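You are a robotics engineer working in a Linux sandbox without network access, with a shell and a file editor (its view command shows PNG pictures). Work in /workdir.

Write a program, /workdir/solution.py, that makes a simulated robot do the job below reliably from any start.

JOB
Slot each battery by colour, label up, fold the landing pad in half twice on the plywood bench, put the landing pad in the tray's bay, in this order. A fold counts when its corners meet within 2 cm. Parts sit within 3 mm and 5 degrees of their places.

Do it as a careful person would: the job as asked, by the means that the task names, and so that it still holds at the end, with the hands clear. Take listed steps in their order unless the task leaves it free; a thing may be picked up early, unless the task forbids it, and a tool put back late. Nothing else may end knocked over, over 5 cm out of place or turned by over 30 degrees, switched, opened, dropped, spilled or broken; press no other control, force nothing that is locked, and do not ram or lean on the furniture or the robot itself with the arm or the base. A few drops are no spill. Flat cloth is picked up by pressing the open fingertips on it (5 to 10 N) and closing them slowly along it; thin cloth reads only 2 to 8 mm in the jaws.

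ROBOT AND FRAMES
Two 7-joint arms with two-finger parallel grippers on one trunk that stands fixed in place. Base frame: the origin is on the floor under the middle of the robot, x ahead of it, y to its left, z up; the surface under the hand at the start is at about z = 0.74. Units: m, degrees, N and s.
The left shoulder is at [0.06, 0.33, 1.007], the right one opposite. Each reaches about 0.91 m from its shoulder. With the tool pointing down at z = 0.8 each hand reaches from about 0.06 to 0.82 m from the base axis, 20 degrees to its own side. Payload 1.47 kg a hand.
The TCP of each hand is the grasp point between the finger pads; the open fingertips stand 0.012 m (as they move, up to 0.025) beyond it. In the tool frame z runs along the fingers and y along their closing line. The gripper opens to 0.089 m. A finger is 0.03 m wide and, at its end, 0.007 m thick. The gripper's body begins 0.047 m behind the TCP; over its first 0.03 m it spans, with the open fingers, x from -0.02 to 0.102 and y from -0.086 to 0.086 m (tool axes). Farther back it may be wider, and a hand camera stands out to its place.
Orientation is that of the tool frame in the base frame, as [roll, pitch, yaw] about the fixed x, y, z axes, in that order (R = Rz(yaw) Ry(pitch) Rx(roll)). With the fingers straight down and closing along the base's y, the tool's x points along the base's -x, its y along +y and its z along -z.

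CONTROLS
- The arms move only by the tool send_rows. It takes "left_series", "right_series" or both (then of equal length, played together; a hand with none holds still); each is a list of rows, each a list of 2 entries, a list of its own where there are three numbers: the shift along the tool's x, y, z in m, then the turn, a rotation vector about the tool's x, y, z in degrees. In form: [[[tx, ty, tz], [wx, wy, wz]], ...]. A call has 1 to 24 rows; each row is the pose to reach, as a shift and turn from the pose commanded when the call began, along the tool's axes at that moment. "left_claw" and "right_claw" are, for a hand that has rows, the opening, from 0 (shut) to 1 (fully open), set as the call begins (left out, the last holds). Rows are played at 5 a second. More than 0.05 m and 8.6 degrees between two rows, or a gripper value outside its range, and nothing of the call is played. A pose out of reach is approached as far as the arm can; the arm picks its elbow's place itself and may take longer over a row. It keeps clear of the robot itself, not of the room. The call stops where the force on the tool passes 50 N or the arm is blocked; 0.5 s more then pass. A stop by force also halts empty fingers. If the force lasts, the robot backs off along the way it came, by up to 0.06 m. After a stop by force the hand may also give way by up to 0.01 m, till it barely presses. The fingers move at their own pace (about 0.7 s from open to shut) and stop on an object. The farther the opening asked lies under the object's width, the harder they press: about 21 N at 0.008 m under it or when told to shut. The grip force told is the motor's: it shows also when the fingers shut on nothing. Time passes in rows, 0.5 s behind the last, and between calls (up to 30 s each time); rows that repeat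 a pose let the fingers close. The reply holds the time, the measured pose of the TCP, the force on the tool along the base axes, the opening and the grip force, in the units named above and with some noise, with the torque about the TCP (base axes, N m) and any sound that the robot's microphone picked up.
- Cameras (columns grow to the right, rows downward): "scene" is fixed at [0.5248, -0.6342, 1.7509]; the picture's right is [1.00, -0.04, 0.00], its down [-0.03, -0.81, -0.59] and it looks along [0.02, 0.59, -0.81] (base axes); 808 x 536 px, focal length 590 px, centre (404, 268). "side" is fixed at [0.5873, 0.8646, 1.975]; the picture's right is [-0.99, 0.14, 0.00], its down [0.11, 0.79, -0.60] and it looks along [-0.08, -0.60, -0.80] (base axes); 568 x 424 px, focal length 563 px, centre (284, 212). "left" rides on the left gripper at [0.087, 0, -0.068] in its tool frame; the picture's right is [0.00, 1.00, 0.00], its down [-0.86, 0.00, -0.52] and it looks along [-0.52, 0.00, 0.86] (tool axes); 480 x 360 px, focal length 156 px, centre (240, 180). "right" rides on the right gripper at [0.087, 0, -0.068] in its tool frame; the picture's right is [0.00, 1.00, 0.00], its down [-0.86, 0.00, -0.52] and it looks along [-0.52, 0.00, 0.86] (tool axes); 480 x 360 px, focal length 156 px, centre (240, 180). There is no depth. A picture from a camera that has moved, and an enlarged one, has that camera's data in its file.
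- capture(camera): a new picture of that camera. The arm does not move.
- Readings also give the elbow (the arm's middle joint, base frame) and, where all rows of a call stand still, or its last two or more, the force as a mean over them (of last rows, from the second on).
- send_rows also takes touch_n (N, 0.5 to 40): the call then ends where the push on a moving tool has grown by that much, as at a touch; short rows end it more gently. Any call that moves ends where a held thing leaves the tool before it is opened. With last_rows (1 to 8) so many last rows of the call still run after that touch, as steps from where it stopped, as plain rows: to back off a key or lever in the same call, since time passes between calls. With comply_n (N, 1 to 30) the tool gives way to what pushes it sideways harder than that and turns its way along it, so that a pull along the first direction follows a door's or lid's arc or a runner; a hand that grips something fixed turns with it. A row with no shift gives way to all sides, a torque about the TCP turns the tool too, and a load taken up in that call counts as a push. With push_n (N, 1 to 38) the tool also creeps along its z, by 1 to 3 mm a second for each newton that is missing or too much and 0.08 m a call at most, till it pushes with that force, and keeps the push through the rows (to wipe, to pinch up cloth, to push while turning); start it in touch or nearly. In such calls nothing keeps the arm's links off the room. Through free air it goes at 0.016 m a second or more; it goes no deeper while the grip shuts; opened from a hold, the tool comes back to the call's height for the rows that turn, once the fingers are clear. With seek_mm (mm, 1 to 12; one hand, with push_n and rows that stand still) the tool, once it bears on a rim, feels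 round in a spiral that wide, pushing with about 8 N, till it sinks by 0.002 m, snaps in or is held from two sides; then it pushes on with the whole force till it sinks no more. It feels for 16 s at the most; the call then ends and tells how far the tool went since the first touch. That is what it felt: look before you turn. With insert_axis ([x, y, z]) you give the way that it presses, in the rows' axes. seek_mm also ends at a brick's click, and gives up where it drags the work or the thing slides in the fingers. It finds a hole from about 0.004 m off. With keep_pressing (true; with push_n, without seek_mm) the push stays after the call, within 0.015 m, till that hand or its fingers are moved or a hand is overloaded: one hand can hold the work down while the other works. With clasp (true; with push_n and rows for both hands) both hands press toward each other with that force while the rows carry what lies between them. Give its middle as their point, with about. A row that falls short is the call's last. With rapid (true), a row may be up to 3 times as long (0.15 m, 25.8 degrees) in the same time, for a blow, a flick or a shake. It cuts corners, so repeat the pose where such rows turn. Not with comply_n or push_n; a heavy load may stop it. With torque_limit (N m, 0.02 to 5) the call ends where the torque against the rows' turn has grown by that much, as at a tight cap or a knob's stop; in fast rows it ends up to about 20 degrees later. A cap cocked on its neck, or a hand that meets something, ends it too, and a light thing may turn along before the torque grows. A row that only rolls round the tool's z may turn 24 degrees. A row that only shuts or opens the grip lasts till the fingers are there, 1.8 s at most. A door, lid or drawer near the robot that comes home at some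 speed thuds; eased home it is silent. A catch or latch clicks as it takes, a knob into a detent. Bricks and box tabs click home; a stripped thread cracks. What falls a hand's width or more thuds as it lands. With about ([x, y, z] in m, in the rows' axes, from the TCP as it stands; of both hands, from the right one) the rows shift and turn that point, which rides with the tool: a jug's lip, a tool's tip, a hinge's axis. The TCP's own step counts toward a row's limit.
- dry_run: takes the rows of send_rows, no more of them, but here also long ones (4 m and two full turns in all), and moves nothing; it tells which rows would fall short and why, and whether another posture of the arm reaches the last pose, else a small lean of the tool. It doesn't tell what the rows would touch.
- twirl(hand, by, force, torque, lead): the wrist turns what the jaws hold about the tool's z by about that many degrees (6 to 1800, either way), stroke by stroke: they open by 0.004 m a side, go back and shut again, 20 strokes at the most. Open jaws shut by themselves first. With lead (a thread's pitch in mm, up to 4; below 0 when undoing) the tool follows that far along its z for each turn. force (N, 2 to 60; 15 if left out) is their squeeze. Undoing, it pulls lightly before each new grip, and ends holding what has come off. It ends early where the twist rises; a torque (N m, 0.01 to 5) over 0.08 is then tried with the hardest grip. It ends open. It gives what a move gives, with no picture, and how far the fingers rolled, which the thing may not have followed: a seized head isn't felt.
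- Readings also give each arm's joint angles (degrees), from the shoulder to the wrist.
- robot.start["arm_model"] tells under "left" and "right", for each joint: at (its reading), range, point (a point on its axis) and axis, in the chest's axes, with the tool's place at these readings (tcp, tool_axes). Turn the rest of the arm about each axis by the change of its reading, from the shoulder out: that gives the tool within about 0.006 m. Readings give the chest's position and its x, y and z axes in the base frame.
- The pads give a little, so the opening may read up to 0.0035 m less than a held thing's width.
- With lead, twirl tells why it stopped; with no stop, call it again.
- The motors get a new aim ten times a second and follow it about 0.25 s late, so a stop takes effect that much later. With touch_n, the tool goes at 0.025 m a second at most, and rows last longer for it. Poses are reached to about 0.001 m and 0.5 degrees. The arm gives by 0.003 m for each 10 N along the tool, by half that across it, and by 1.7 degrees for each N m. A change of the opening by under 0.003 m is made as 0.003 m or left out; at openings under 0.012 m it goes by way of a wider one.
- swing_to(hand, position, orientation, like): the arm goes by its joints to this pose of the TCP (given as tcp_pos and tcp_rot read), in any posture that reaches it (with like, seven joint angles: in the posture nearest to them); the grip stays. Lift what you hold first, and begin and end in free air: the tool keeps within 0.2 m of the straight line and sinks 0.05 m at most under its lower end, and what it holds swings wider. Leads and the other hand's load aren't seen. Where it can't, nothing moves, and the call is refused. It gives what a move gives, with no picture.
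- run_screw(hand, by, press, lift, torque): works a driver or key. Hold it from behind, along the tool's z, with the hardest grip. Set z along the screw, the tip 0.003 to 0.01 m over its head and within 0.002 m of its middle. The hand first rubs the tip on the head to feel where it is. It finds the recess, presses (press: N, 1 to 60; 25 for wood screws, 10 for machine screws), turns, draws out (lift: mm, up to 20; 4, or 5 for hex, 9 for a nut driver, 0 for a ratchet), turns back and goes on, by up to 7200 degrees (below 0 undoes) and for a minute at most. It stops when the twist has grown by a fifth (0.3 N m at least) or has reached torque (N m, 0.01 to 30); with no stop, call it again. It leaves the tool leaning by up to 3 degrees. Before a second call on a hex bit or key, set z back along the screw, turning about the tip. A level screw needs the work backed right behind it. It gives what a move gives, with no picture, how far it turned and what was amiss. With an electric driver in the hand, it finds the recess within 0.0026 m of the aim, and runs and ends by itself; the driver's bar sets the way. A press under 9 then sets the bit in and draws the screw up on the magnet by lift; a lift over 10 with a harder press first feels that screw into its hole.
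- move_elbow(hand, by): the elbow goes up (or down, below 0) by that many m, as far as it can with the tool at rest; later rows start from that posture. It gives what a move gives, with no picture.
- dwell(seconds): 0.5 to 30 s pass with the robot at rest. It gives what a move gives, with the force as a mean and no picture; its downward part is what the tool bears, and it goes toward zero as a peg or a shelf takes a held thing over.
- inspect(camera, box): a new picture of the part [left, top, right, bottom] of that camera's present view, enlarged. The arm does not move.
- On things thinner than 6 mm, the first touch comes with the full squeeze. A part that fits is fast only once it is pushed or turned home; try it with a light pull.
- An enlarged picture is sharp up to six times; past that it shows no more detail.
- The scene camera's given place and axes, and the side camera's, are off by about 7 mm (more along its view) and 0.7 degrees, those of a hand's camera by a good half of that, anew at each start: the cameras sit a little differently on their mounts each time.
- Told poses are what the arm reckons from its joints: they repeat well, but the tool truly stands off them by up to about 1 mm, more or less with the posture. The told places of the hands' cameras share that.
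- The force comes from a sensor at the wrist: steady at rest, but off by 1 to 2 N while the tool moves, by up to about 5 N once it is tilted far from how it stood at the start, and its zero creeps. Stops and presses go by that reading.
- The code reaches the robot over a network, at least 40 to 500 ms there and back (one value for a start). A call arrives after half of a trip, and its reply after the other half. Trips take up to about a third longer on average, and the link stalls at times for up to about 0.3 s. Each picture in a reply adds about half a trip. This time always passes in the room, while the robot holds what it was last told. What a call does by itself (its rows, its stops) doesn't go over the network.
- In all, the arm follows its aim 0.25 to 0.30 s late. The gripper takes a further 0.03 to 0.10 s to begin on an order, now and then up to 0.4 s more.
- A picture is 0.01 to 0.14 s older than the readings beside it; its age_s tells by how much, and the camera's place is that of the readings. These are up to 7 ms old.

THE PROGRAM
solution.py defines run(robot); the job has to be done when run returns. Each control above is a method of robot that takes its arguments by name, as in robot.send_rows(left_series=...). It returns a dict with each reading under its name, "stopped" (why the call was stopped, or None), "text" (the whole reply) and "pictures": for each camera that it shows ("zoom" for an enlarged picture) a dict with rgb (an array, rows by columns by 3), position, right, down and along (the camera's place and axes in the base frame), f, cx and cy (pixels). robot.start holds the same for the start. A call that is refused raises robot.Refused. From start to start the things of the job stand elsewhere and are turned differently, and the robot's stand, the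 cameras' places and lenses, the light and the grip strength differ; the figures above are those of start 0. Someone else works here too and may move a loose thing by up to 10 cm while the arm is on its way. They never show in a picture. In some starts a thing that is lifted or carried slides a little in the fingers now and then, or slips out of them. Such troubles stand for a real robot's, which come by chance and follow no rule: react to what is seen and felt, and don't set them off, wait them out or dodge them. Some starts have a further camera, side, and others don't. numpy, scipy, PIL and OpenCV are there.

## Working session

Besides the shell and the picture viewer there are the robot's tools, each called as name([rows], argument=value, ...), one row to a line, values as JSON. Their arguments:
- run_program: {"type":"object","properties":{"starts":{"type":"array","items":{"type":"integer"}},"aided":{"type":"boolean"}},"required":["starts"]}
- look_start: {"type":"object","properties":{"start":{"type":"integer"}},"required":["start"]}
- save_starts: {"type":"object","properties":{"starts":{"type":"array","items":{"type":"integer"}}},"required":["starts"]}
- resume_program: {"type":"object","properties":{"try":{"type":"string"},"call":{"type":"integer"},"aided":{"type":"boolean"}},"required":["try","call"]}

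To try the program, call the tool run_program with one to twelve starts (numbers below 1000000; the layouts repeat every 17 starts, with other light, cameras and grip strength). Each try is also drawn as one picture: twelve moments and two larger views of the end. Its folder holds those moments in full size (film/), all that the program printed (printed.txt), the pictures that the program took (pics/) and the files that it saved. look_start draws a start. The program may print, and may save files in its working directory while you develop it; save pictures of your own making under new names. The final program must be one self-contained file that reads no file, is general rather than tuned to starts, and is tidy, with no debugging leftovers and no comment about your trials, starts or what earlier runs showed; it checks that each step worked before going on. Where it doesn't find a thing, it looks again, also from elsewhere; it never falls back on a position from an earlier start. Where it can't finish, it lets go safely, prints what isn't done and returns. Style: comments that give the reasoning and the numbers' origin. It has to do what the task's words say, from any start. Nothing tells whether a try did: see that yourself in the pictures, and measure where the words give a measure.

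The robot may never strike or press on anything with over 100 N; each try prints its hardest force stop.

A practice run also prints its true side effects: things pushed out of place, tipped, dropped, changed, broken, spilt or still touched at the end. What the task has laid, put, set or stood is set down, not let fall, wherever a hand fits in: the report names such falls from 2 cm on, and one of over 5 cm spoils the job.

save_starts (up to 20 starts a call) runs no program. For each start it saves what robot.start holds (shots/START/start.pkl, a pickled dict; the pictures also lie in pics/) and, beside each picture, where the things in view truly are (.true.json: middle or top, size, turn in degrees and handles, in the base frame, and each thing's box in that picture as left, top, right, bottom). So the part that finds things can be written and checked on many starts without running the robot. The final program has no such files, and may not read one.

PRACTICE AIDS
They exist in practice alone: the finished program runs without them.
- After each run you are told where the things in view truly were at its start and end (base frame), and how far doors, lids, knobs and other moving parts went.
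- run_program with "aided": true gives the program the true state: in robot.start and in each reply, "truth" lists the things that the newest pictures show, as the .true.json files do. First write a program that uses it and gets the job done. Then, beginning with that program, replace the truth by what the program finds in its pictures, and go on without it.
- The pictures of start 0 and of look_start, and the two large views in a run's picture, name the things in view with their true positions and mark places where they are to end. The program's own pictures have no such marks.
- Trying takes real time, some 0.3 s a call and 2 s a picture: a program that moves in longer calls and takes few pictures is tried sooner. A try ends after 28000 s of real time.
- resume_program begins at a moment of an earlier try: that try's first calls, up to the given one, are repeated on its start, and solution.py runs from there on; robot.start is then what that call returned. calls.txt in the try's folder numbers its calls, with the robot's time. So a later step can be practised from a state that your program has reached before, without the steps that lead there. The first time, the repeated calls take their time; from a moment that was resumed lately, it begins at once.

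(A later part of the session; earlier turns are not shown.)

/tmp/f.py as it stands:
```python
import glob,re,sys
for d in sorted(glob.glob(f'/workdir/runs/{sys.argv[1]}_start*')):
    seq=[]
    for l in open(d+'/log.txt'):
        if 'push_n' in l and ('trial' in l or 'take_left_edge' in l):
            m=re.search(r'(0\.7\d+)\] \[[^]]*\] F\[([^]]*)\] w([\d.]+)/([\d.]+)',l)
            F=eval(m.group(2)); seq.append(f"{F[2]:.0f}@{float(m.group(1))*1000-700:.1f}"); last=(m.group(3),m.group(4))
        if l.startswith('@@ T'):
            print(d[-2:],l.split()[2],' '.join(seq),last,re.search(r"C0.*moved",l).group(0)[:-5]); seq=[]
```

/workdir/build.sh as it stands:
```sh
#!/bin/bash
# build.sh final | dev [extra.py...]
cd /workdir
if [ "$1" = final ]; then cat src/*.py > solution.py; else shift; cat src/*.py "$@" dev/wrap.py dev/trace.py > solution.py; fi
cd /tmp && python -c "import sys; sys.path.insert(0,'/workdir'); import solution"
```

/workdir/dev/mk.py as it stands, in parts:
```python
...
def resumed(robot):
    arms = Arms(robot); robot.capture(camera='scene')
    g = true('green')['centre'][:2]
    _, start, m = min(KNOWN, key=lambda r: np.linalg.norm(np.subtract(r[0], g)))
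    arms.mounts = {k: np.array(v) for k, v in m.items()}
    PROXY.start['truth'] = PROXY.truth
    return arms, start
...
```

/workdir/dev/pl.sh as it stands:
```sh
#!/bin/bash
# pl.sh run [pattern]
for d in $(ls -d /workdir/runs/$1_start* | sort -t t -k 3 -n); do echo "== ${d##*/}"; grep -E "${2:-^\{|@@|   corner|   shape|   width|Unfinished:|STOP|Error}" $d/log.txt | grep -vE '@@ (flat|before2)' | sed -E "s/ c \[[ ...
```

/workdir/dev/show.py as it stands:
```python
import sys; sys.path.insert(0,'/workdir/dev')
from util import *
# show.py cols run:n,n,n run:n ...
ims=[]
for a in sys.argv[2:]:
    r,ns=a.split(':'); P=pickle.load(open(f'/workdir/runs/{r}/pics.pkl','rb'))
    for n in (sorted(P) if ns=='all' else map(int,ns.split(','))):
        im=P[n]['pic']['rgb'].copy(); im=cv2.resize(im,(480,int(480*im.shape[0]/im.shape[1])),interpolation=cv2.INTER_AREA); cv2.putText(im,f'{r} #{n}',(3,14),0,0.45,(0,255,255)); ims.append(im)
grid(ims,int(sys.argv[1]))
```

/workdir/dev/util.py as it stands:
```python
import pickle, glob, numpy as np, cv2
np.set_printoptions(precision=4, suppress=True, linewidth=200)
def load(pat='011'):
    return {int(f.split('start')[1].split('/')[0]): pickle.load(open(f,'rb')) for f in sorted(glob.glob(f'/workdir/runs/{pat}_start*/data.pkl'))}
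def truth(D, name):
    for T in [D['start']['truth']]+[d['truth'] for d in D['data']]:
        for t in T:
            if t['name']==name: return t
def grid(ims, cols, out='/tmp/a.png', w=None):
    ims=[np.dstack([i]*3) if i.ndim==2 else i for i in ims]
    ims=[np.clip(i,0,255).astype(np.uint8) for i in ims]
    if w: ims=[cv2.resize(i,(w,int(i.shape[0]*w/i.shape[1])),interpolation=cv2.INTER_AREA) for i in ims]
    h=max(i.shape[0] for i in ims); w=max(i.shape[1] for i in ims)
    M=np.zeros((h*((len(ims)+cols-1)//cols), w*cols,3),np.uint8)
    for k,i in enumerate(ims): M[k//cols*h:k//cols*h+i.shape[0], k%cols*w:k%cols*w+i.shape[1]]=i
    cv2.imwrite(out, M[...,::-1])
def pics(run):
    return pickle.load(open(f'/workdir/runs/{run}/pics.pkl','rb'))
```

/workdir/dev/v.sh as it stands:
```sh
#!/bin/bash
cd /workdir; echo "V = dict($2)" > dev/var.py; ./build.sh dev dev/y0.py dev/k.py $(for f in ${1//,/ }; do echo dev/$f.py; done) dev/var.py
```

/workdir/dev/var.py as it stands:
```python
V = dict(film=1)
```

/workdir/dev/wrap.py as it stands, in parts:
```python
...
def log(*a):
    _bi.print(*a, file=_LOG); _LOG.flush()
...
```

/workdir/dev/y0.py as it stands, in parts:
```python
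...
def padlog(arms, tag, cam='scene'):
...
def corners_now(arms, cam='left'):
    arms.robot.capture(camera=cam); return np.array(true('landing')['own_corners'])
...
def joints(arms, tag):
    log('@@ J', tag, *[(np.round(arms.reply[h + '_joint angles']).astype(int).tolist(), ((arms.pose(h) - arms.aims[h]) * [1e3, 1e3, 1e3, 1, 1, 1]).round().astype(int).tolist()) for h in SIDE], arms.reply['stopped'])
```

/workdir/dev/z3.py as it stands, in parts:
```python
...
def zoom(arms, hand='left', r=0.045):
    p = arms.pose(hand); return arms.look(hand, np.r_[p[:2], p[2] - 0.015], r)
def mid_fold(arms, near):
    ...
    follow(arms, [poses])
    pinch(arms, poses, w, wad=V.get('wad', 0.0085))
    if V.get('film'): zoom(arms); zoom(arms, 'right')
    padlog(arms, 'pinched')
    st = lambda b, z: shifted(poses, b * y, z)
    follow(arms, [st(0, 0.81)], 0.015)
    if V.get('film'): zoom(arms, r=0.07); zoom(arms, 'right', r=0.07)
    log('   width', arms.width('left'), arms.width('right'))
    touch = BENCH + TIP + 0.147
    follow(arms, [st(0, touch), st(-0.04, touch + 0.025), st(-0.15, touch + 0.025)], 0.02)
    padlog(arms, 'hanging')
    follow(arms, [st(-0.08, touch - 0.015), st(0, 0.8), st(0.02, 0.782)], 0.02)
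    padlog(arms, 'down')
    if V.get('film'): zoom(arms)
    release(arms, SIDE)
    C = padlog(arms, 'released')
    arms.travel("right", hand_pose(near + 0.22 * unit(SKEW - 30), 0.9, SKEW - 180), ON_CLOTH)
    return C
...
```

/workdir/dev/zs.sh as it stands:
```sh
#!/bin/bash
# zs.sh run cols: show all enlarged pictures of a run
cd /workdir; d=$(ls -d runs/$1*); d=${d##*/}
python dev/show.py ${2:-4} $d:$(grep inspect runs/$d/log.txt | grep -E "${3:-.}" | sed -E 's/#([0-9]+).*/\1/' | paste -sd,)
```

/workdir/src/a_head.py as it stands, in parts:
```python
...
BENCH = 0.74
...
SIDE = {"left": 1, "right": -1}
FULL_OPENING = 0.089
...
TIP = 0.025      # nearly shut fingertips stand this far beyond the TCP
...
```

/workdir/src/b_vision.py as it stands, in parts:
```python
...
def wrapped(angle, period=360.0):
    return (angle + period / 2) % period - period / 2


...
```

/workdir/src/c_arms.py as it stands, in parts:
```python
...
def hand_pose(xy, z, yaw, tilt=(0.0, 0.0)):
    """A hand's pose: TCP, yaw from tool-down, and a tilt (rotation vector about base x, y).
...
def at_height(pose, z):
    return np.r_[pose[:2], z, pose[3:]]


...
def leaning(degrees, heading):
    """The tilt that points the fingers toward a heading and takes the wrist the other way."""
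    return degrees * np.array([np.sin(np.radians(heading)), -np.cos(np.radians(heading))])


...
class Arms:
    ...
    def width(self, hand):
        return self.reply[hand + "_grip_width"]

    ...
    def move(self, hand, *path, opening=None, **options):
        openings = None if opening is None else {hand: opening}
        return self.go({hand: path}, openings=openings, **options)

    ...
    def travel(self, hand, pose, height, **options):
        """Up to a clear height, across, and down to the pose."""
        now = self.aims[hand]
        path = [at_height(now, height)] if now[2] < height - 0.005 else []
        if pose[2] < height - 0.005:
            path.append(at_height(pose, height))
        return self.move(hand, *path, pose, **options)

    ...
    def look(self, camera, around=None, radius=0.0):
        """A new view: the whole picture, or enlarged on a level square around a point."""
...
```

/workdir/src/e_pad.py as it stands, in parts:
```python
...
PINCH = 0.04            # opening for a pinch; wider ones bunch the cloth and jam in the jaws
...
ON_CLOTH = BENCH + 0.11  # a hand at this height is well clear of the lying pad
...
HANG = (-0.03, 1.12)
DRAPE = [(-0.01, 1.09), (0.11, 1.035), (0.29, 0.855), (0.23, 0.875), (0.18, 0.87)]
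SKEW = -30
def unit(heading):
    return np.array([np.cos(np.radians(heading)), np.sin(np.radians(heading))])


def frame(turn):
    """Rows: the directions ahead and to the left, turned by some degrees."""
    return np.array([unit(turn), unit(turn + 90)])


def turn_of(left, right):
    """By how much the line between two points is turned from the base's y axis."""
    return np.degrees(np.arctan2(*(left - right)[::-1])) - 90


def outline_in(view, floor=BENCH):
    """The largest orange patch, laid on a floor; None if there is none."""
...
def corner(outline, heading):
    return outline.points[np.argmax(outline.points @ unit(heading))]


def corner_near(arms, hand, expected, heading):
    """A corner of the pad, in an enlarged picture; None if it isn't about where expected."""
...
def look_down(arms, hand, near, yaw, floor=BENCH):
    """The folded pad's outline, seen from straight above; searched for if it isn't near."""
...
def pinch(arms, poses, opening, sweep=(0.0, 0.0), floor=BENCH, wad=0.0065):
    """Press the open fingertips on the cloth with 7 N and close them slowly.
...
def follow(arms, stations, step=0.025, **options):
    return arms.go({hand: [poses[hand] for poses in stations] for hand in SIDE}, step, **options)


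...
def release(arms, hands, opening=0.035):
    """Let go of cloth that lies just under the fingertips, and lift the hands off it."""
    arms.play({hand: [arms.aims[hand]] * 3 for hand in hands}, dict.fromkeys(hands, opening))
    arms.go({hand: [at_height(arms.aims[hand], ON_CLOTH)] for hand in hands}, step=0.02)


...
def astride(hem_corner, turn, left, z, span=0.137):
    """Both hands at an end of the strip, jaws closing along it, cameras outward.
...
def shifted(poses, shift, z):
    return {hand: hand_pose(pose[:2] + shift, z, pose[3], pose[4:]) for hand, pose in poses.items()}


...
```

resume_program(try="037_start21", call=32, aided=true)

```text
start 21: the program ran to its end; ended at 80 s after 42 calls; force stops 0; side effects: none; picture: runs/039_start21/film.png
truly, at the start (base frame, m): green flight pack middle [0.646, -0.225, 0.756], turned -112.0 degrees; pink flight pack middle [0.568, -0.121, 0.756], turned -112.0 degrees; white flight pack middle [0.572, -0.218, 0.756], turned -120.0 degrees; blue flight pack middle [0.651, -0.054, 0.756], turned -75.0 degrees; landing pad middle [0.671, 0.148, 0.741], its own corners [[0.517, 0.318, 0.741], [0.507, -0.009, 0.741], [0.837, -0.014, 0.741], [0.73, 0.169, 0.741]], 88% lying open; plywood bench top [0.625, -0.325, 0.74], turned -90.0 degrees; tray's bay top [0.714, -0.45, 0.744], turned -90.0 degrees; grey field tray middle [0.67, -0.45, 0.758], turned -90.0 degrees
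truly, at the end (base frame, m): green flight pack middle [0.646, -0.225, 0.756], turned -112.0 degrees; pink flight pack middle [0.568, -0.121, 0.756], turned -112.0 degrees; white flight pack middle [0.572, -0.218, 0.756], turned -120.0 degrees; blue flight pack middle [0.651, -0.054, 0.756], turned -75.0 degrees; landing pad middle [0.388, 0.016, 0.749], its own corners [[0.286, 0.024, 0.744], [0.275, -0.026, 0.741], [0.286, -0.029, 0.741], [0.282, -0.017, 0.741]], 27% lying open; plywood bench top [0.625, -0.325, 0.74], turned -90.0 degrees; tray's bay top [0.714, -0.45, 0.744], turned -90.0 degrees; grey field tray middle [0.67, -0.45, 0.758], turned -90.0 degrees
```

```bash
cd /workdir && W=220 dev/pl.sh 039; dev/zs.sh 039 3
```

```text
== 039_start21
   corners mid err [ 2.1 -1.6] crease [157.4  -4. ] -31.1
   width 0.0023 0.0082
@@ pinched C1-C2 [-3,7,0] C0-C3 [-6,0,0] C3-C2 [2,311,0] C2 [260,-46,741] pairs 8 6 open 0.45
   width 0.0023 0.0016
@@ hanging C1 [-11,-12,14] C0 [-18,11,5] C3 [-12,5,0] C2 [270,-47,752] MAX 25 open 0.1 top 0.923
@@ down C1 [-10,-2,0] C0 [-27,45,3] C3 [-9,8,0] C2 [286,-30,741] MAX 53 open 0.26 top 0.773
@@ released C1 [-11,-3,0] C0 [-26,46,3] C3 [-9,8,0] C2 [286,-29,741] MAX 53 open 0.27 top 0.781
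@@ seen C1 [-11,-3,0] C0 [-26,46,3] C3 [-9,8,0] C2 [286,-29,741] MAX 53 open 0.27 top 0.781
```

View /tmp/a.png

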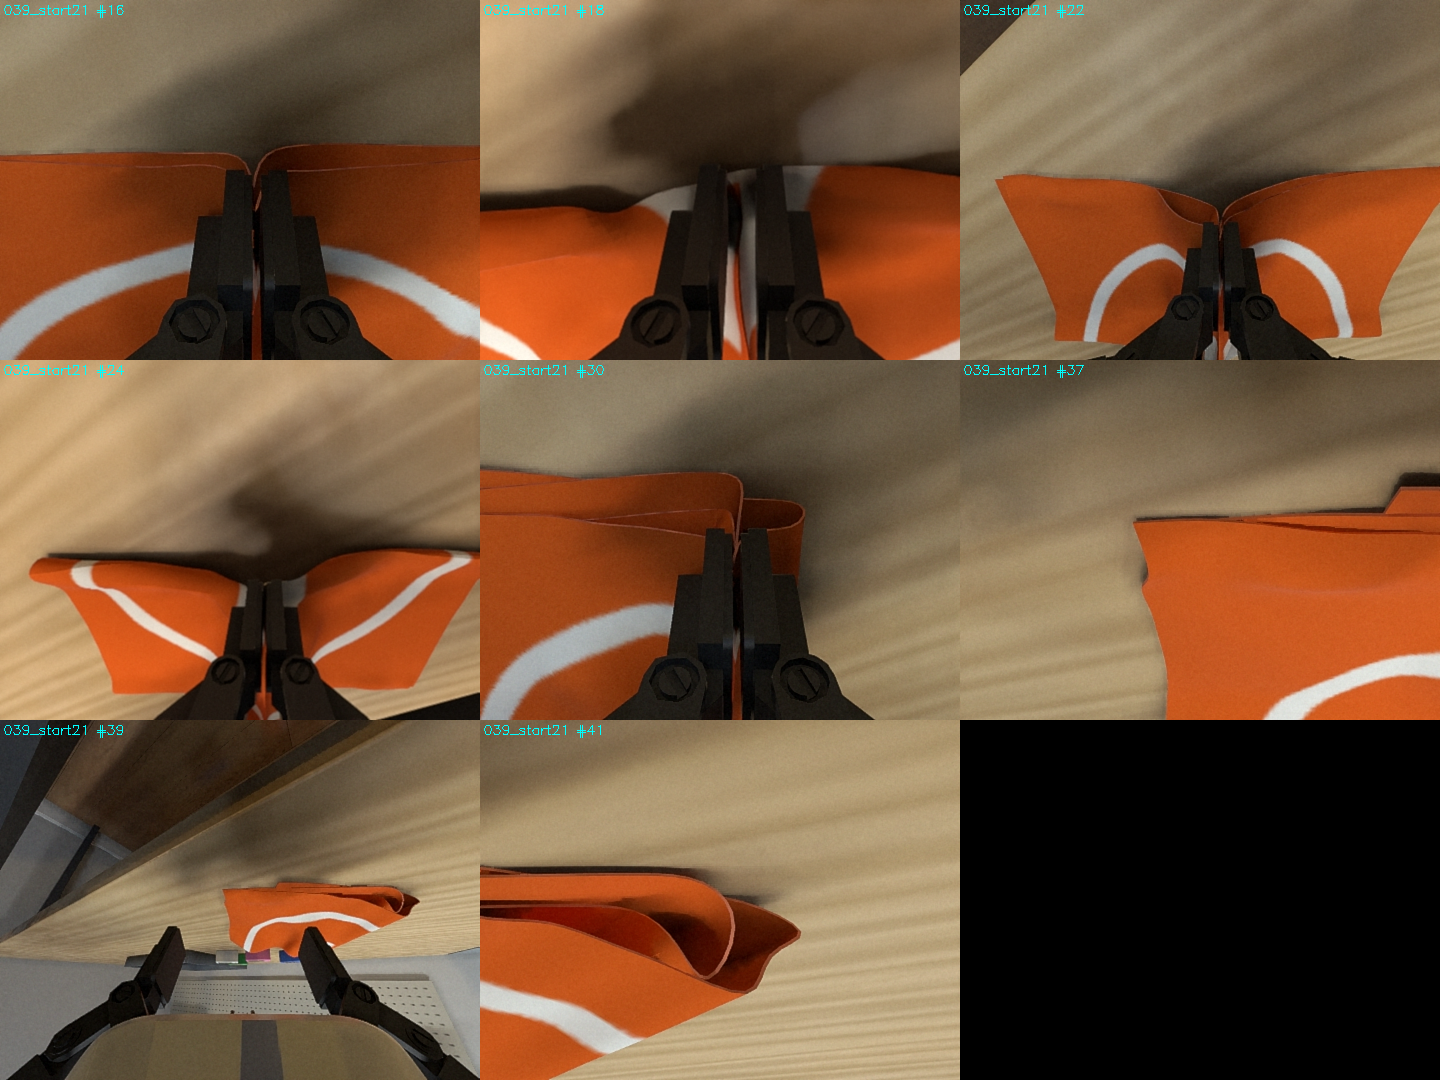

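```bash
cd /workdir && python - <<'EOF'
s=open('dev/z3.py').read()
a=s.index('    touch = BENCH'); b=s.index("    padlog(arms, 'down')")
s=s[:a]+'''    touch = BENCH + TIP + 0.158
    follow(arms, [st(0, touch), st(-0.04, touch + 0.02), st(-0.19, touch + 0.02)], 0.02)
    padlog(arms, 'hanging')
    if V.get('film'): zoom(arms, r=0.1)
    follow(arms, [st(-0.06, touch - 0.04)], 0.02); padlog(arms, 'touched')
    follow(arms, [st(0.07, 0.8), st(0.09, 0.782)], 0.02)
'''+s[b:]
open('dev/z3.py','w').write(s)
EOF
dev/v.sh z3 "film=1, span=0.146"
```

```text
(no output)
```

resume_program(try="037_start21", call=32, aided=true)

```text
start 21: the program ran to its end; ended at 83 s after 46 calls; force stops 0; side effects: none; picture: runs/040_start21/film.png
truly, at the start (base frame, m): green flight pack middle [0.646, -0.225, 0.756], turned -112.0 degrees; pink flight pack middle [0.568, -0.121, 0.756], turned -112.0 degrees; white flight pack middle [0.572, -0.218, 0.756], turned -120.0 degrees; blue flight pack middle [0.651, -0.054, 0.756], turned -75.0 degrees; landing pad middle [0.671, 0.148, 0.741], its own corners [[0.517, 0.318, 0.741], [0.507, -0.009, 0.741], [0.837, -0.014, 0.741], [0.73, 0.169, 0.741]], 88% lying open; plywood bench top [0.625, -0.325, 0.74], turned -90.0 degrees; tray's bay top [0.714, -0.45, 0.744], turned -90.0 degrees; grey field tray middle [0.67, -0.45, 0.758], turned -90.0 degrees
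truly, at the end (base frame, m): green flight pack middle [0.646, -0.225, 0.756], turned -112.0 degrees; pink flight pack middle [0.568, -0.121, 0.756], turned -112.0 degrees; white flight pack middle [0.572, -0.218, 0.756], turned -120.0 degrees; blue flight pack middle [0.651, -0.054, 0.756], turned -75.0 degrees; landing pad middle [0.421, 0.071, 0.744], its own corners [[0.312, 0.06, 0.742], [0.305, 0.038, 0.742], [0.309, 0.033, 0.741], [0.323, 0.034, 0.741]], 27% lying open; plywood bench top [0.625, -0.325, 0.74], turned -90.0 degrees; tray's bay top [0.714, -0.45, 0.744], turned -90.0 degrees; grey field tray middle [0.67, -0.45, 0.758], turned -90.0 degrees
```

```bash
cd /workdir && W=220 dev/pl.sh 040; dev/zs.sh 040 4
```

```text
== 040_start21
   corners mid err [ 2.1 -1.6] crease [157.4  -4.2] -31.0
   width 0.0023 0.0016
@@ pinched C1-C2 [-4,7,0] C0-C3 [-6,0,0] C3-C2 [-1,311,0] C2 [262,-48,741] pairs 8 6 open 0.46
   width 0.0023 0.0016
@@ hanging C1 [-13,-16,14] C0 [-19,7,7] C3 [-8,7,0] C2 [254,-71,758] MAX 27 open 0.1 top 0.932
@@ touched C1 [-11,2,0] C0 [-14,37,3] C3 [6,16,0] C2 [271,-34,741] MAX 40 open 0.17 top 0.872
@@ down C1 [-6,2,0] C0 [-10,24,1] C3 [12,7,0] C2 [309,34,741] MAX 28 open 0.26 top 0.772
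@@ released C1 [-6,2,1] C0 [-11,25,1] C3 [12,8,0] C2 [309,33,741] MAX 28 open 0.27 top 0.772
@@ seen C1 [-6,2,1] C0 [-11,25,1] C3 [12,8,0] C2 [309,33,741] MAX 28 open 0.27 top 0.772
```

View /tmp/a.png

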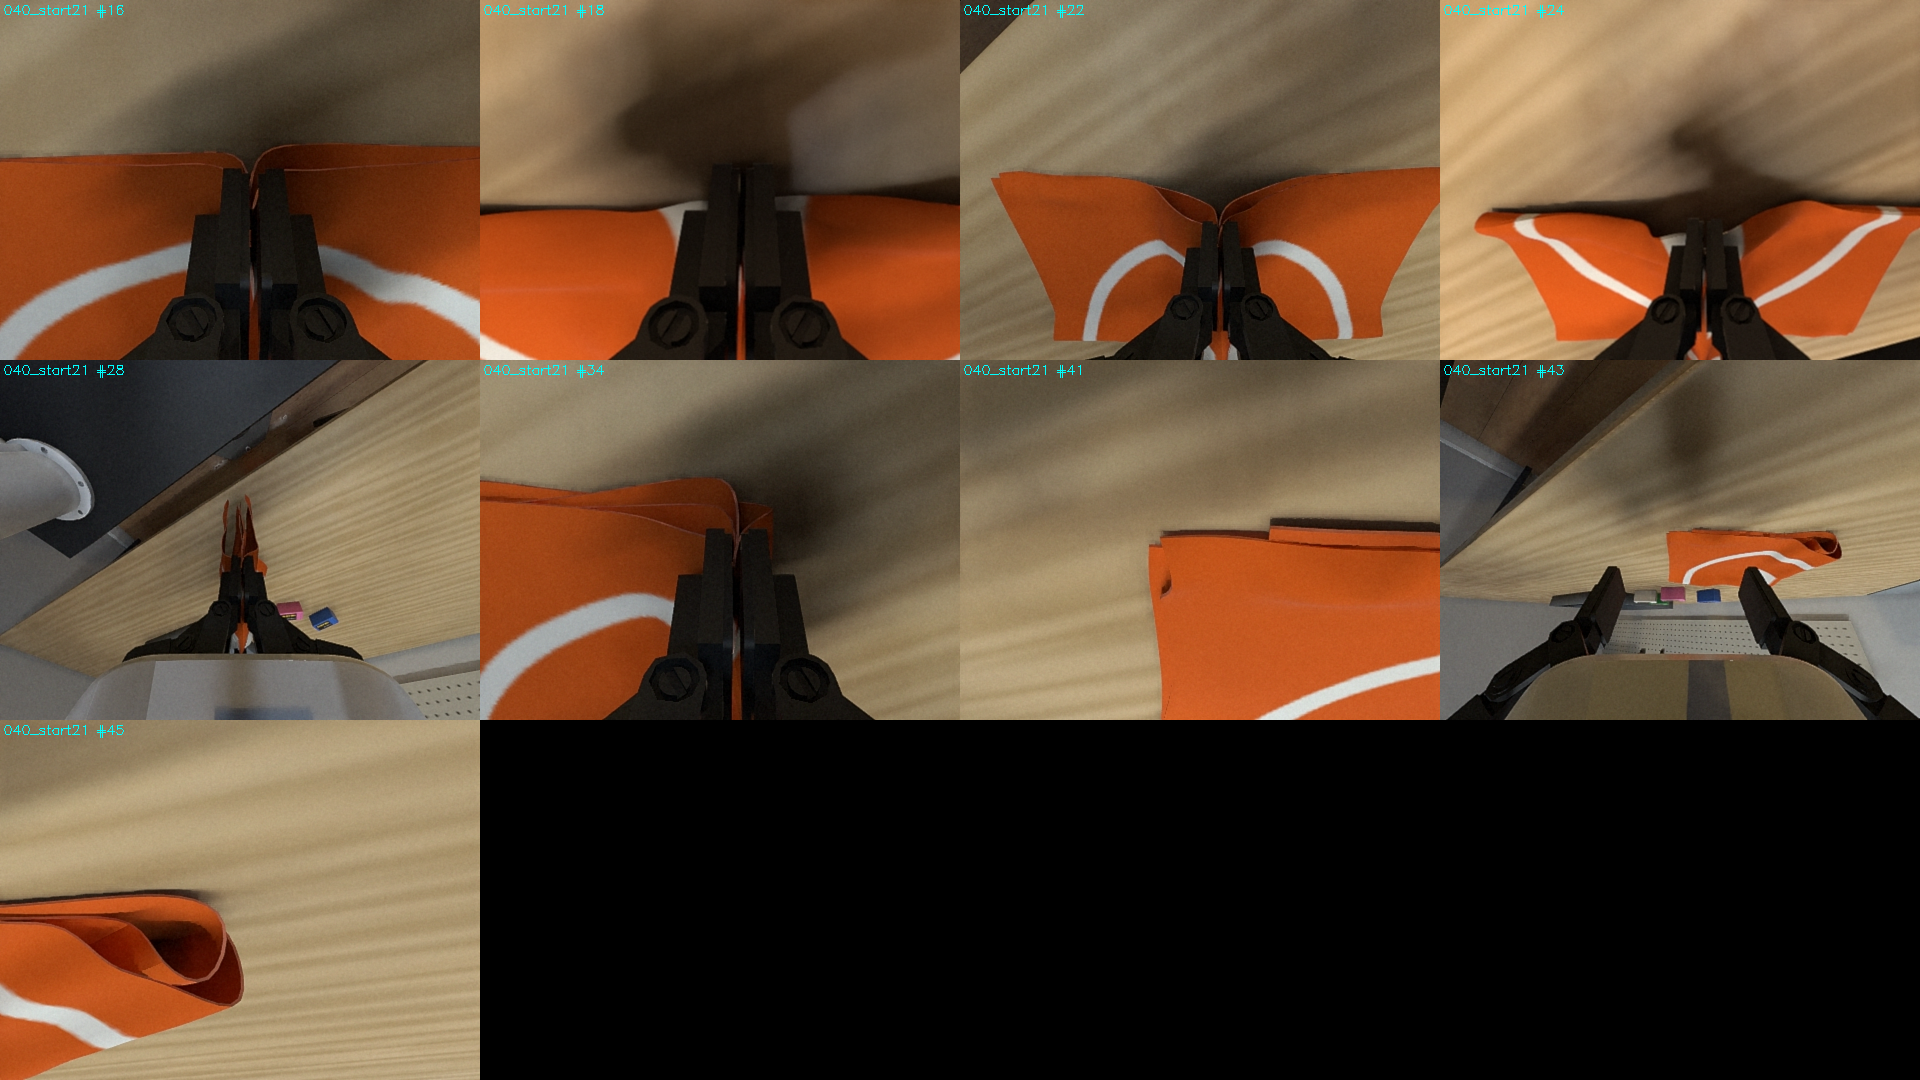

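```bash
cd /workdir && cat > dev/z4.py <<'EOF'
def side_view(arms, xy, hand='left', r=0.04):
    d, n = frame(SKEW)
    pose = hand_pose(xy - 0.02 * d, 0.80, SKEW, leaning(32, SKEW))
    arms.travel(hand, pose, 0.84, opening=FULL_OPENING)
    arms.look(hand, np.r_[xy, 0.748], r)
def zoom(arms, hand='left', r=0.045):
    p = arms.pose(hand); return arms.look(hand, np.r_[p[:2], p[2] - 0.015], r)
def end_fold(arms, near):
    global TILT2
    TILT2 = -V.get('tilt', 3)
    arms.travel("right", hand_pose(near + 0.22 * unit(SKEW - 30), 0.9, SKEW - 180), ON_CLOTH)
    strip = look_down(arms, "left", near, SKEW)
    turn = SKEW + wrapped(strip.turn - SKEW, 90)
    corners = [corner(strip, turn - 135), corner(strip, turn - 45)]
    poses = astride(corners[0], turn, 0.015, 0.83)
    arms.move("left", poses["left"], opening=PINCH)
    arms.move("right", at_height(poses["right"], 0.86), poses["right"], opening=PINCH)
    corners = [corner_near(arms, hand, expected, turn - 90 - 45 * SIDE[hand]) for hand, expected in zip(SIDE, corners)]
    turn = turn_of(*corners) - 90; x, y = frame(turn)
    log('   corners', round(turn, 1), round(1000 * np.linalg.norm(np.subtract(*corners))))
    poses = astride(corners[0], turn, PINCH / 2 - V.get('out', 0.005), 0.79, np.linalg.norm(np.subtract(*corners)) - 0.028)
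    follow(arms, [poses]); pinch(arms, poses, PINCH)
    follow(arms, [shifted(poses, 0.02 * y, 0.815)], 0.015)
    if V.get('film'): zoom(arms); zoom(arms, 'right')
    padlog(arms, 'lifted'); log('   width', arms.width('left'), arms.width('right'))
    st = lambda b, z: shifted(poses, b * y + 0.02 * x, z)
    follow(arms, [st(0.1, 0.95), st(*HANG)], 0.035); arms.robot.dwell(seconds=1)
    padlog(arms, 'hanging')
    if V.get('film'): zoom(arms, r=0.08)
    follow(arms, [st(*p) for p in DRAPE])
    C = padlog(arms, 'draped'); joints(arms, 'draped')
    outlines = [outline_in(arms.look(hand)) for hand in SIDE]
    lying = [corner(o, turn - 90 - 30 * SIDE[h]) for h, o in zip(SIDE, outlines)]
    r = lambda v: (1000 * frame(SKEW) @ v).round()
    log('   corners lying', 'rel C3', r(lying[0] - C[3, :2]), 'rel C0', r(lying[0] - C[0, :2]), 'other', r(lying[1] - lying[0]))
    land = V.get('land', (0.0, 0.015))
    def at(to_go, z): return shifted(poses, lying[0] + (0.014 + land[0]) * x + (land[1] + to_go) * y - poses['left'][:2], z)
    follow(arms, [at(0.03, 0.82), at(0, 0.79)]); follow(arms, [at(0, 0.782)], 0.006)
    padlog(arms, 'down')
    if V.get('film'): zoom(arms)
    release(arms, SIDE)
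    C = padlog(arms, 'released')
    arms.travel("right", hand_pose(near + 0.22 * unit(SKEW - 30), 0.9, SKEW - 180), ON_CLOTH)
    return C
def DEV(robot):
    arms, start = resumed(robot)
    C = corners_now(arms); d, n = frame(SKEW)
    C = end_fold(arms, C[:, :2].mean(axis=0) + 0.0825 * d)
    side_view(arms, C[2, :2] + 0.015 * n, r=0.035)
    arms.look('left', np.r_[C[2, :2] + 0.15 * n, 0.748], 0.035)
    padlog(arms, 'seen')
EOF
dev/v.sh z4 "film=1"
```

```text
(no output)
```

resume_program(try="037_start21", call=32, aided=true)

```text
start 21: the program ran to its end; ended at 88 s after 49 calls; force stops 0; side effects: none; picture: runs/041_start21/film.png
truly, at the start (base frame, m): green flight pack middle [0.646, -0.225, 0.756], turned -112.0 degrees; pink flight pack middle [0.568, -0.121, 0.756], turned -112.0 degrees; white flight pack middle [0.572, -0.218, 0.756], turned -120.0 degrees; blue flight pack middle [0.651, -0.054, 0.756], turned -75.0 degrees; landing pad middle [0.671, 0.148, 0.741], its own corners [[0.517, 0.318, 0.741], [0.507, -0.009, 0.741], [0.837, -0.014, 0.741], [0.73, 0.169, 0.741]], 88% lying open; plywood bench top [0.625, -0.325, 0.74], turned -90.0 degrees; tray's bay top [0.714, -0.45, 0.744], turned -90.0 degrees; grey field tray middle [0.67, -0.45, 0.758], turned -90.0 degrees
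truly, at the end (base frame, m): green flight pack middle [0.646, -0.225, 0.756], turned -112.0 degrees; pink flight pack middle [0.568, -0.121, 0.756], turned -112.0 degrees; white flight pack middle [0.572, -0.218, 0.756], turned -120.0 degrees; blue flight pack middle [0.651, -0.054, 0.756], turned -75.0 degrees; landing pad middle [0.393, -0.004, 0.744], its own corners [[0.28, -0.024, 0.744], [0.28, -0.031, 0.747], [0.284, -0.031, 0.741], [0.294, -0.042, 0.741]], 26% lying open; plywood bench top [0.625, -0.325, 0.74], turned -90.0 degrees; tray's bay top [0.714, -0.45, 0.744], turned -90.0 degrees; grey field tray middle [0.67, -0.45, 0.758], turned -90.0 degrees
```

```bash
cd /workdir && W=220 dev/pl.sh 041; dev/zs.sh 041 4
```

```text
== 041_start21
   corners -33.1 154
   width 0.0059 0.0051
@@ lifted C1-C2 [-4,0,3] C0-C3 [-4,1,0] C3-C2 [0,288,-45] C2 [272,-24,786] pairs 5 4 open 0.45
   width 0.0035 0.0047
@@ hanging C1-C2 [-4,0,2] C0-C3 [-3,11,4] C3-C2 [-5,2,-314] C2 [261,-78,1092] pairs 5 12 open 0.05
@@ draped C1-C2 [-4,0,2] C0-C3 [-20,9,7] C3-C2 [2,-155,-102] C2 [375,98,843] pairs 4 23 open 0.3
@@ J draped ([114,-14,-75,138,-22,48,-159],[0,0,-2,0,0,0]) ([20,22,20,108,-8,49,77],[0,-1,-2,0,0,0]) None
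   corners lying rel C3 [-16.   6.] rel C0 [ 4. -3.] other [142.  -3.]
@@ down C1 [-4,0,3] C0 [-8,-20,-9] C3 [13,-28,-14] C2 [297,-11,755] MAX 37 open 0.25 top 0.772
@@ released C1 [-3,-2,6] C0 [-7,4,3] C3 [14,-5,0] C2 [284,-31,741] MAX 23 open 0.26 top 0.767
@@ seen C1 [-3,-2,6] C0 [-7,4,3] C3 [14,-5,0] C2 [284,-31,741] MAX 23 open 0.26 top 0.767
```

View /tmp/a.png

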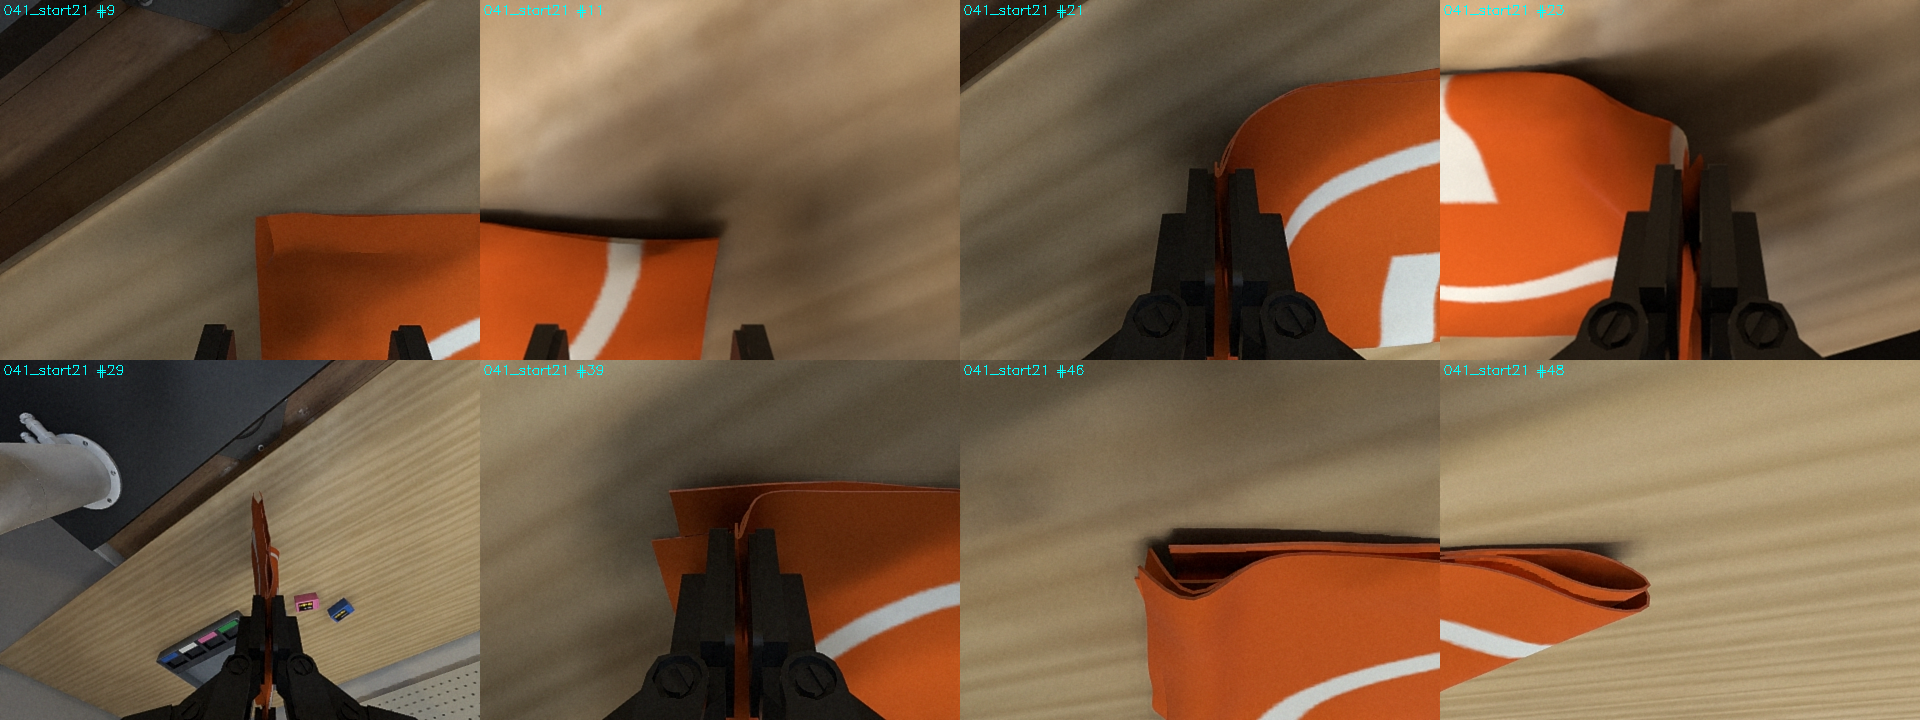

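```bash
cd /workdir && grep -nE "capture|fold_toward" runs/037_start22/log.txt | cut -c1-100 | sed -n 1,24p; python dev/show.py 3 037_start22:8,26,27,31,36,50 ; python - <<'EOF'
import cv2,glob,numpy as np
fs=sorted(glob.glob('/workdir/runs/037_start22/film/*.png')); print(fs)
a=cv2.imread('/tmp/a.png')
b=np.hstack([cv2.resize(cv2.imread(f),(480,320),interpolation=cv2.INTER_AREA) for f in fs[3:6]])
cv2.imwrite('/tmp/a.png',np.vstack([a,b]))
EOF
```

```text
1:#1 capture {'camera': 'scene'} [resumed<quick<pad_only]
5:#5 capture {'camera': 'right'} [look<hem_place<hem_place<pad_only]
8:#7 14.1  [near_corners<take_near_corners<fold_toward_robot] {'left_claw': 1.0} l: [0.5924, 0.1974,
9:#8 capture {'camera': 'left'} [look<near_corners<take_near_corners<fold_toward_robot<pad_only]
10:#9 18.8  [follow<take_near_corners<fold_toward_robot<pad_only] {'left_claw': 0.45, 'right_claw': 
11:#10 capture {'camera': 'left'} [look<corner_near<take_near_corners<fold_toward_robot<pad_only]
12:#11 inspect {'camera': 'left', 'box': [182, 127, 290, 207]} [look<corner_near<take_near_corners<f
13:#12 capture {'camera': 'right'} [look<corner_near<take_near_corners<fold_toward_robot<pad_only]
14:#13 inspect {'camera': 'right', 'box': [186, 122, 297, 205]} [look<corner_near<take_near_corners<
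15:#14 22.6  [follow<take_near_corners<fold_toward_robot<pad_only] {} l: [0.4659, 0.3174, 0.7995] [1
16:#15 23.9  [pinch<pinch<take_near_corners<fold_toward_robot<pad_only] {'left_claw': 0.45, 'right_c
17:#16 25.4  [press<pinch<pinch<take_near_corners<fold_toward_robot<pad_only] {'push_n': 7, 'left_cl
18:#17 26.6  [press<pinch<pinch<take_near_corners<fold_toward_robot<pad_only] {'push_n': 7, 'left_cl
19:#18 28.3  [press<pinch<pinch<take_near_corners<fold_toward_robot<pad_only] {'push_n': 7, 'left_cl
20:#19 29.9  [press<pinch<pinch<take_near_corners<fold_toward_robot<pad_only] {'push_n': 7, 'left_cl
21:#20 31.4  [press<pinch<pinch<take_near_corners<fold_toward_robot<pad_only] {'push_n': 7, 'left_cl
23:#21 33.3  [follow<take_near_corners<fold_toward_robot<pad_only] {} l: [0.4652, 0.3177, 0.7962] [1
24:#22 36.6  [follow<fold_toward_robot<pad_only] {} l: [0.3836, 0.2397, 1.1175] [179.8, -0.2, -120.1
25:#23 38.5 dwell [fold_toward_robot<pad_only] {'seconds': 1}  
26:#24 44.4  [follow<fold_toward_robot<pad_only] {} l: [0.5785, 0.1251, 0.8687] [179.8, -0.2, -120.0
27:#25 45.6  [follow<fold_toward_robot<pad_only] {} l: [0.5646, 0.134, 0.8674] [179.7, -0.3, -120.0]
28:#26 capture {'camera': 'left'} [look<fold_toward_robot<pad_only]
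29:#27 capture {'camera': 'right'} [look<fold_toward_robot<pad_only]
31:#28 49.8  [follow<fold_toward_robot<pad_only] {} l: [0.3839, 0.2387, 1.1175] [179.8, -0.3, -120.0
['/workdir/runs/037_start22/film/00_0s.png', '/workdir/runs/037_start22/film/01_6s.png', '/workdir/runs/037_start22/film/02_14s.png', '/workdir/runs/037_start22/film/03_25s.png', '/workdir/runs/037_start22/film/04_37s.png', '/workdir/runs/037_start22/film/05_50s.png', '/workdir/runs/037_start22/film/06_57s.png', '/workdir/runs/037_start22/film/07_70s.png', '/workdir/runs/037_start22/film/08_83s.png', '/workdir/runs/037_start22/film/09_93s.png', '/workdir/runs/037_start22/film/10_94s.png', '/workdir/runs/037_start22/film/11_102s.png']Traceback (most recent call last):
  File "/workdir/dev/show.py", line 8, in <module>
    im=P[n]['pic']['rgb'].copy(); im=cv2.resize(im,(480,int(480*im.shape[0]/im.shape[1])),interpolation=cv2.INTER_AREA); cv2.putText(im,f'{r} #{n}',(3,14),0,0.45,(0,255,255)); ims.append(im)
       ~^^^
KeyError: 31
Traceback (most recent call last):
  File "<stdin>", line 5, in <module>
ValueError: all the input array dimensions except for the concatenation axis must match exactly, but along dimension 1, the array at index 0 has size 1920 and the array at index 1 has size 1440
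```

View /tmp/a.png

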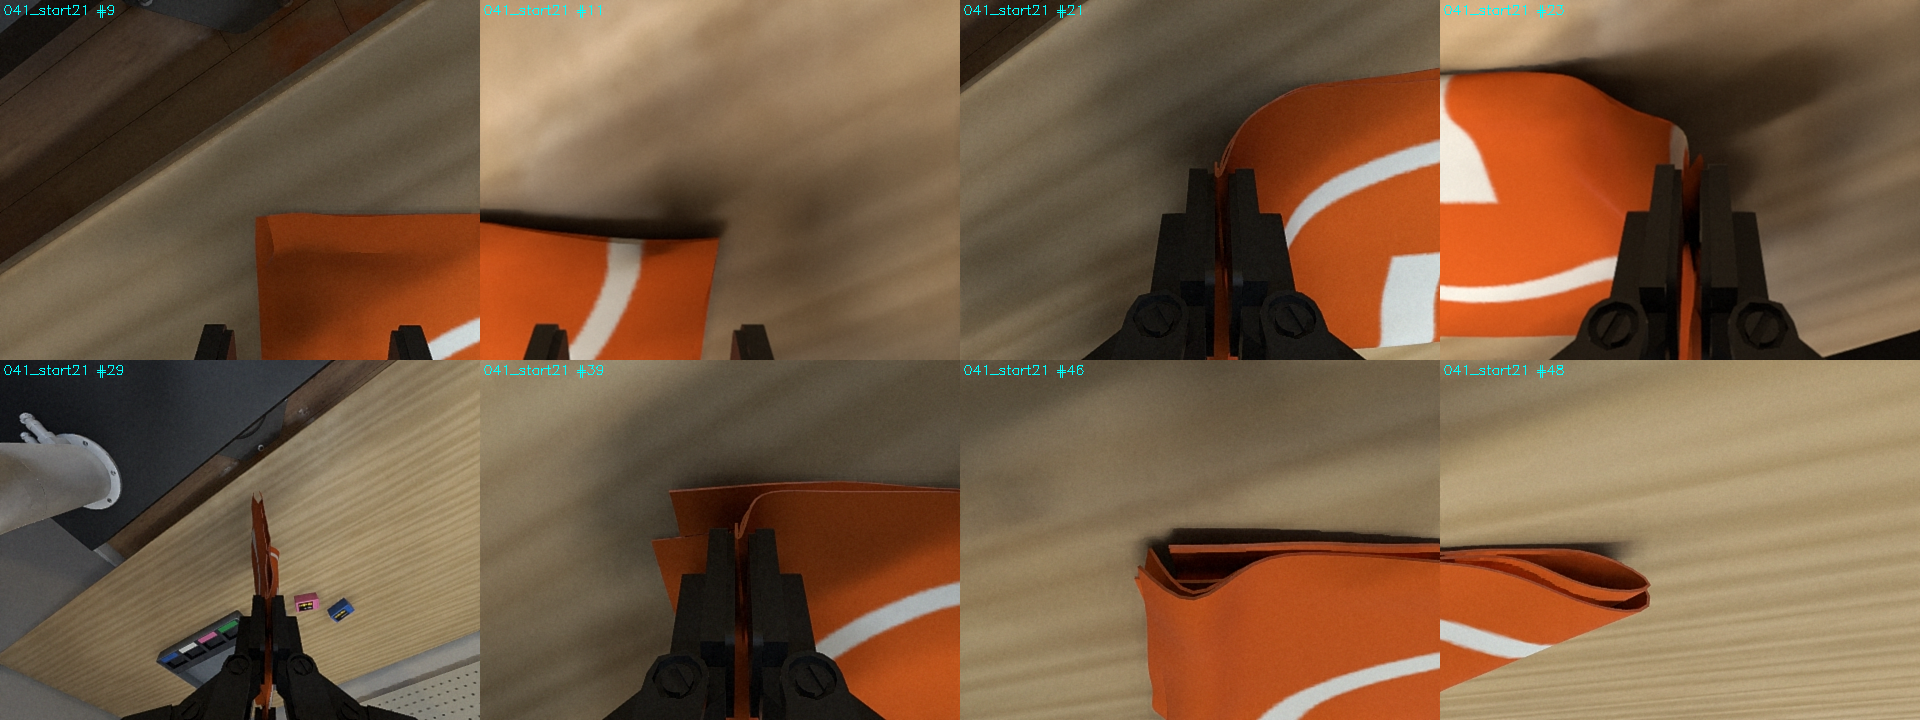

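```bash
cd /workdir && python - <<'EOF'
import sys; sys.path.insert(0,'dev')
from util import *
P=pics('037_start22'); ns=[n for n in P if P[n]['cam']=='left' and 'corner_near' not in P[n]['where']]; print(ns)
ims=[P[n]['pic']['rgb'] for n in ns[:6]]
fs=sorted(glob.glob('/workdir/runs/037_start22/film/*.png'))
for f in (fs[0],fs[4],fs[5]):
    im=cv2.imread(f)[...,::-1]; ims.append(cv2.resize(im[:400,100:634],(480,360)))
grid(ims,3)
EOF
```

```text
[8, 26, 32, 38, 44, 53]
```

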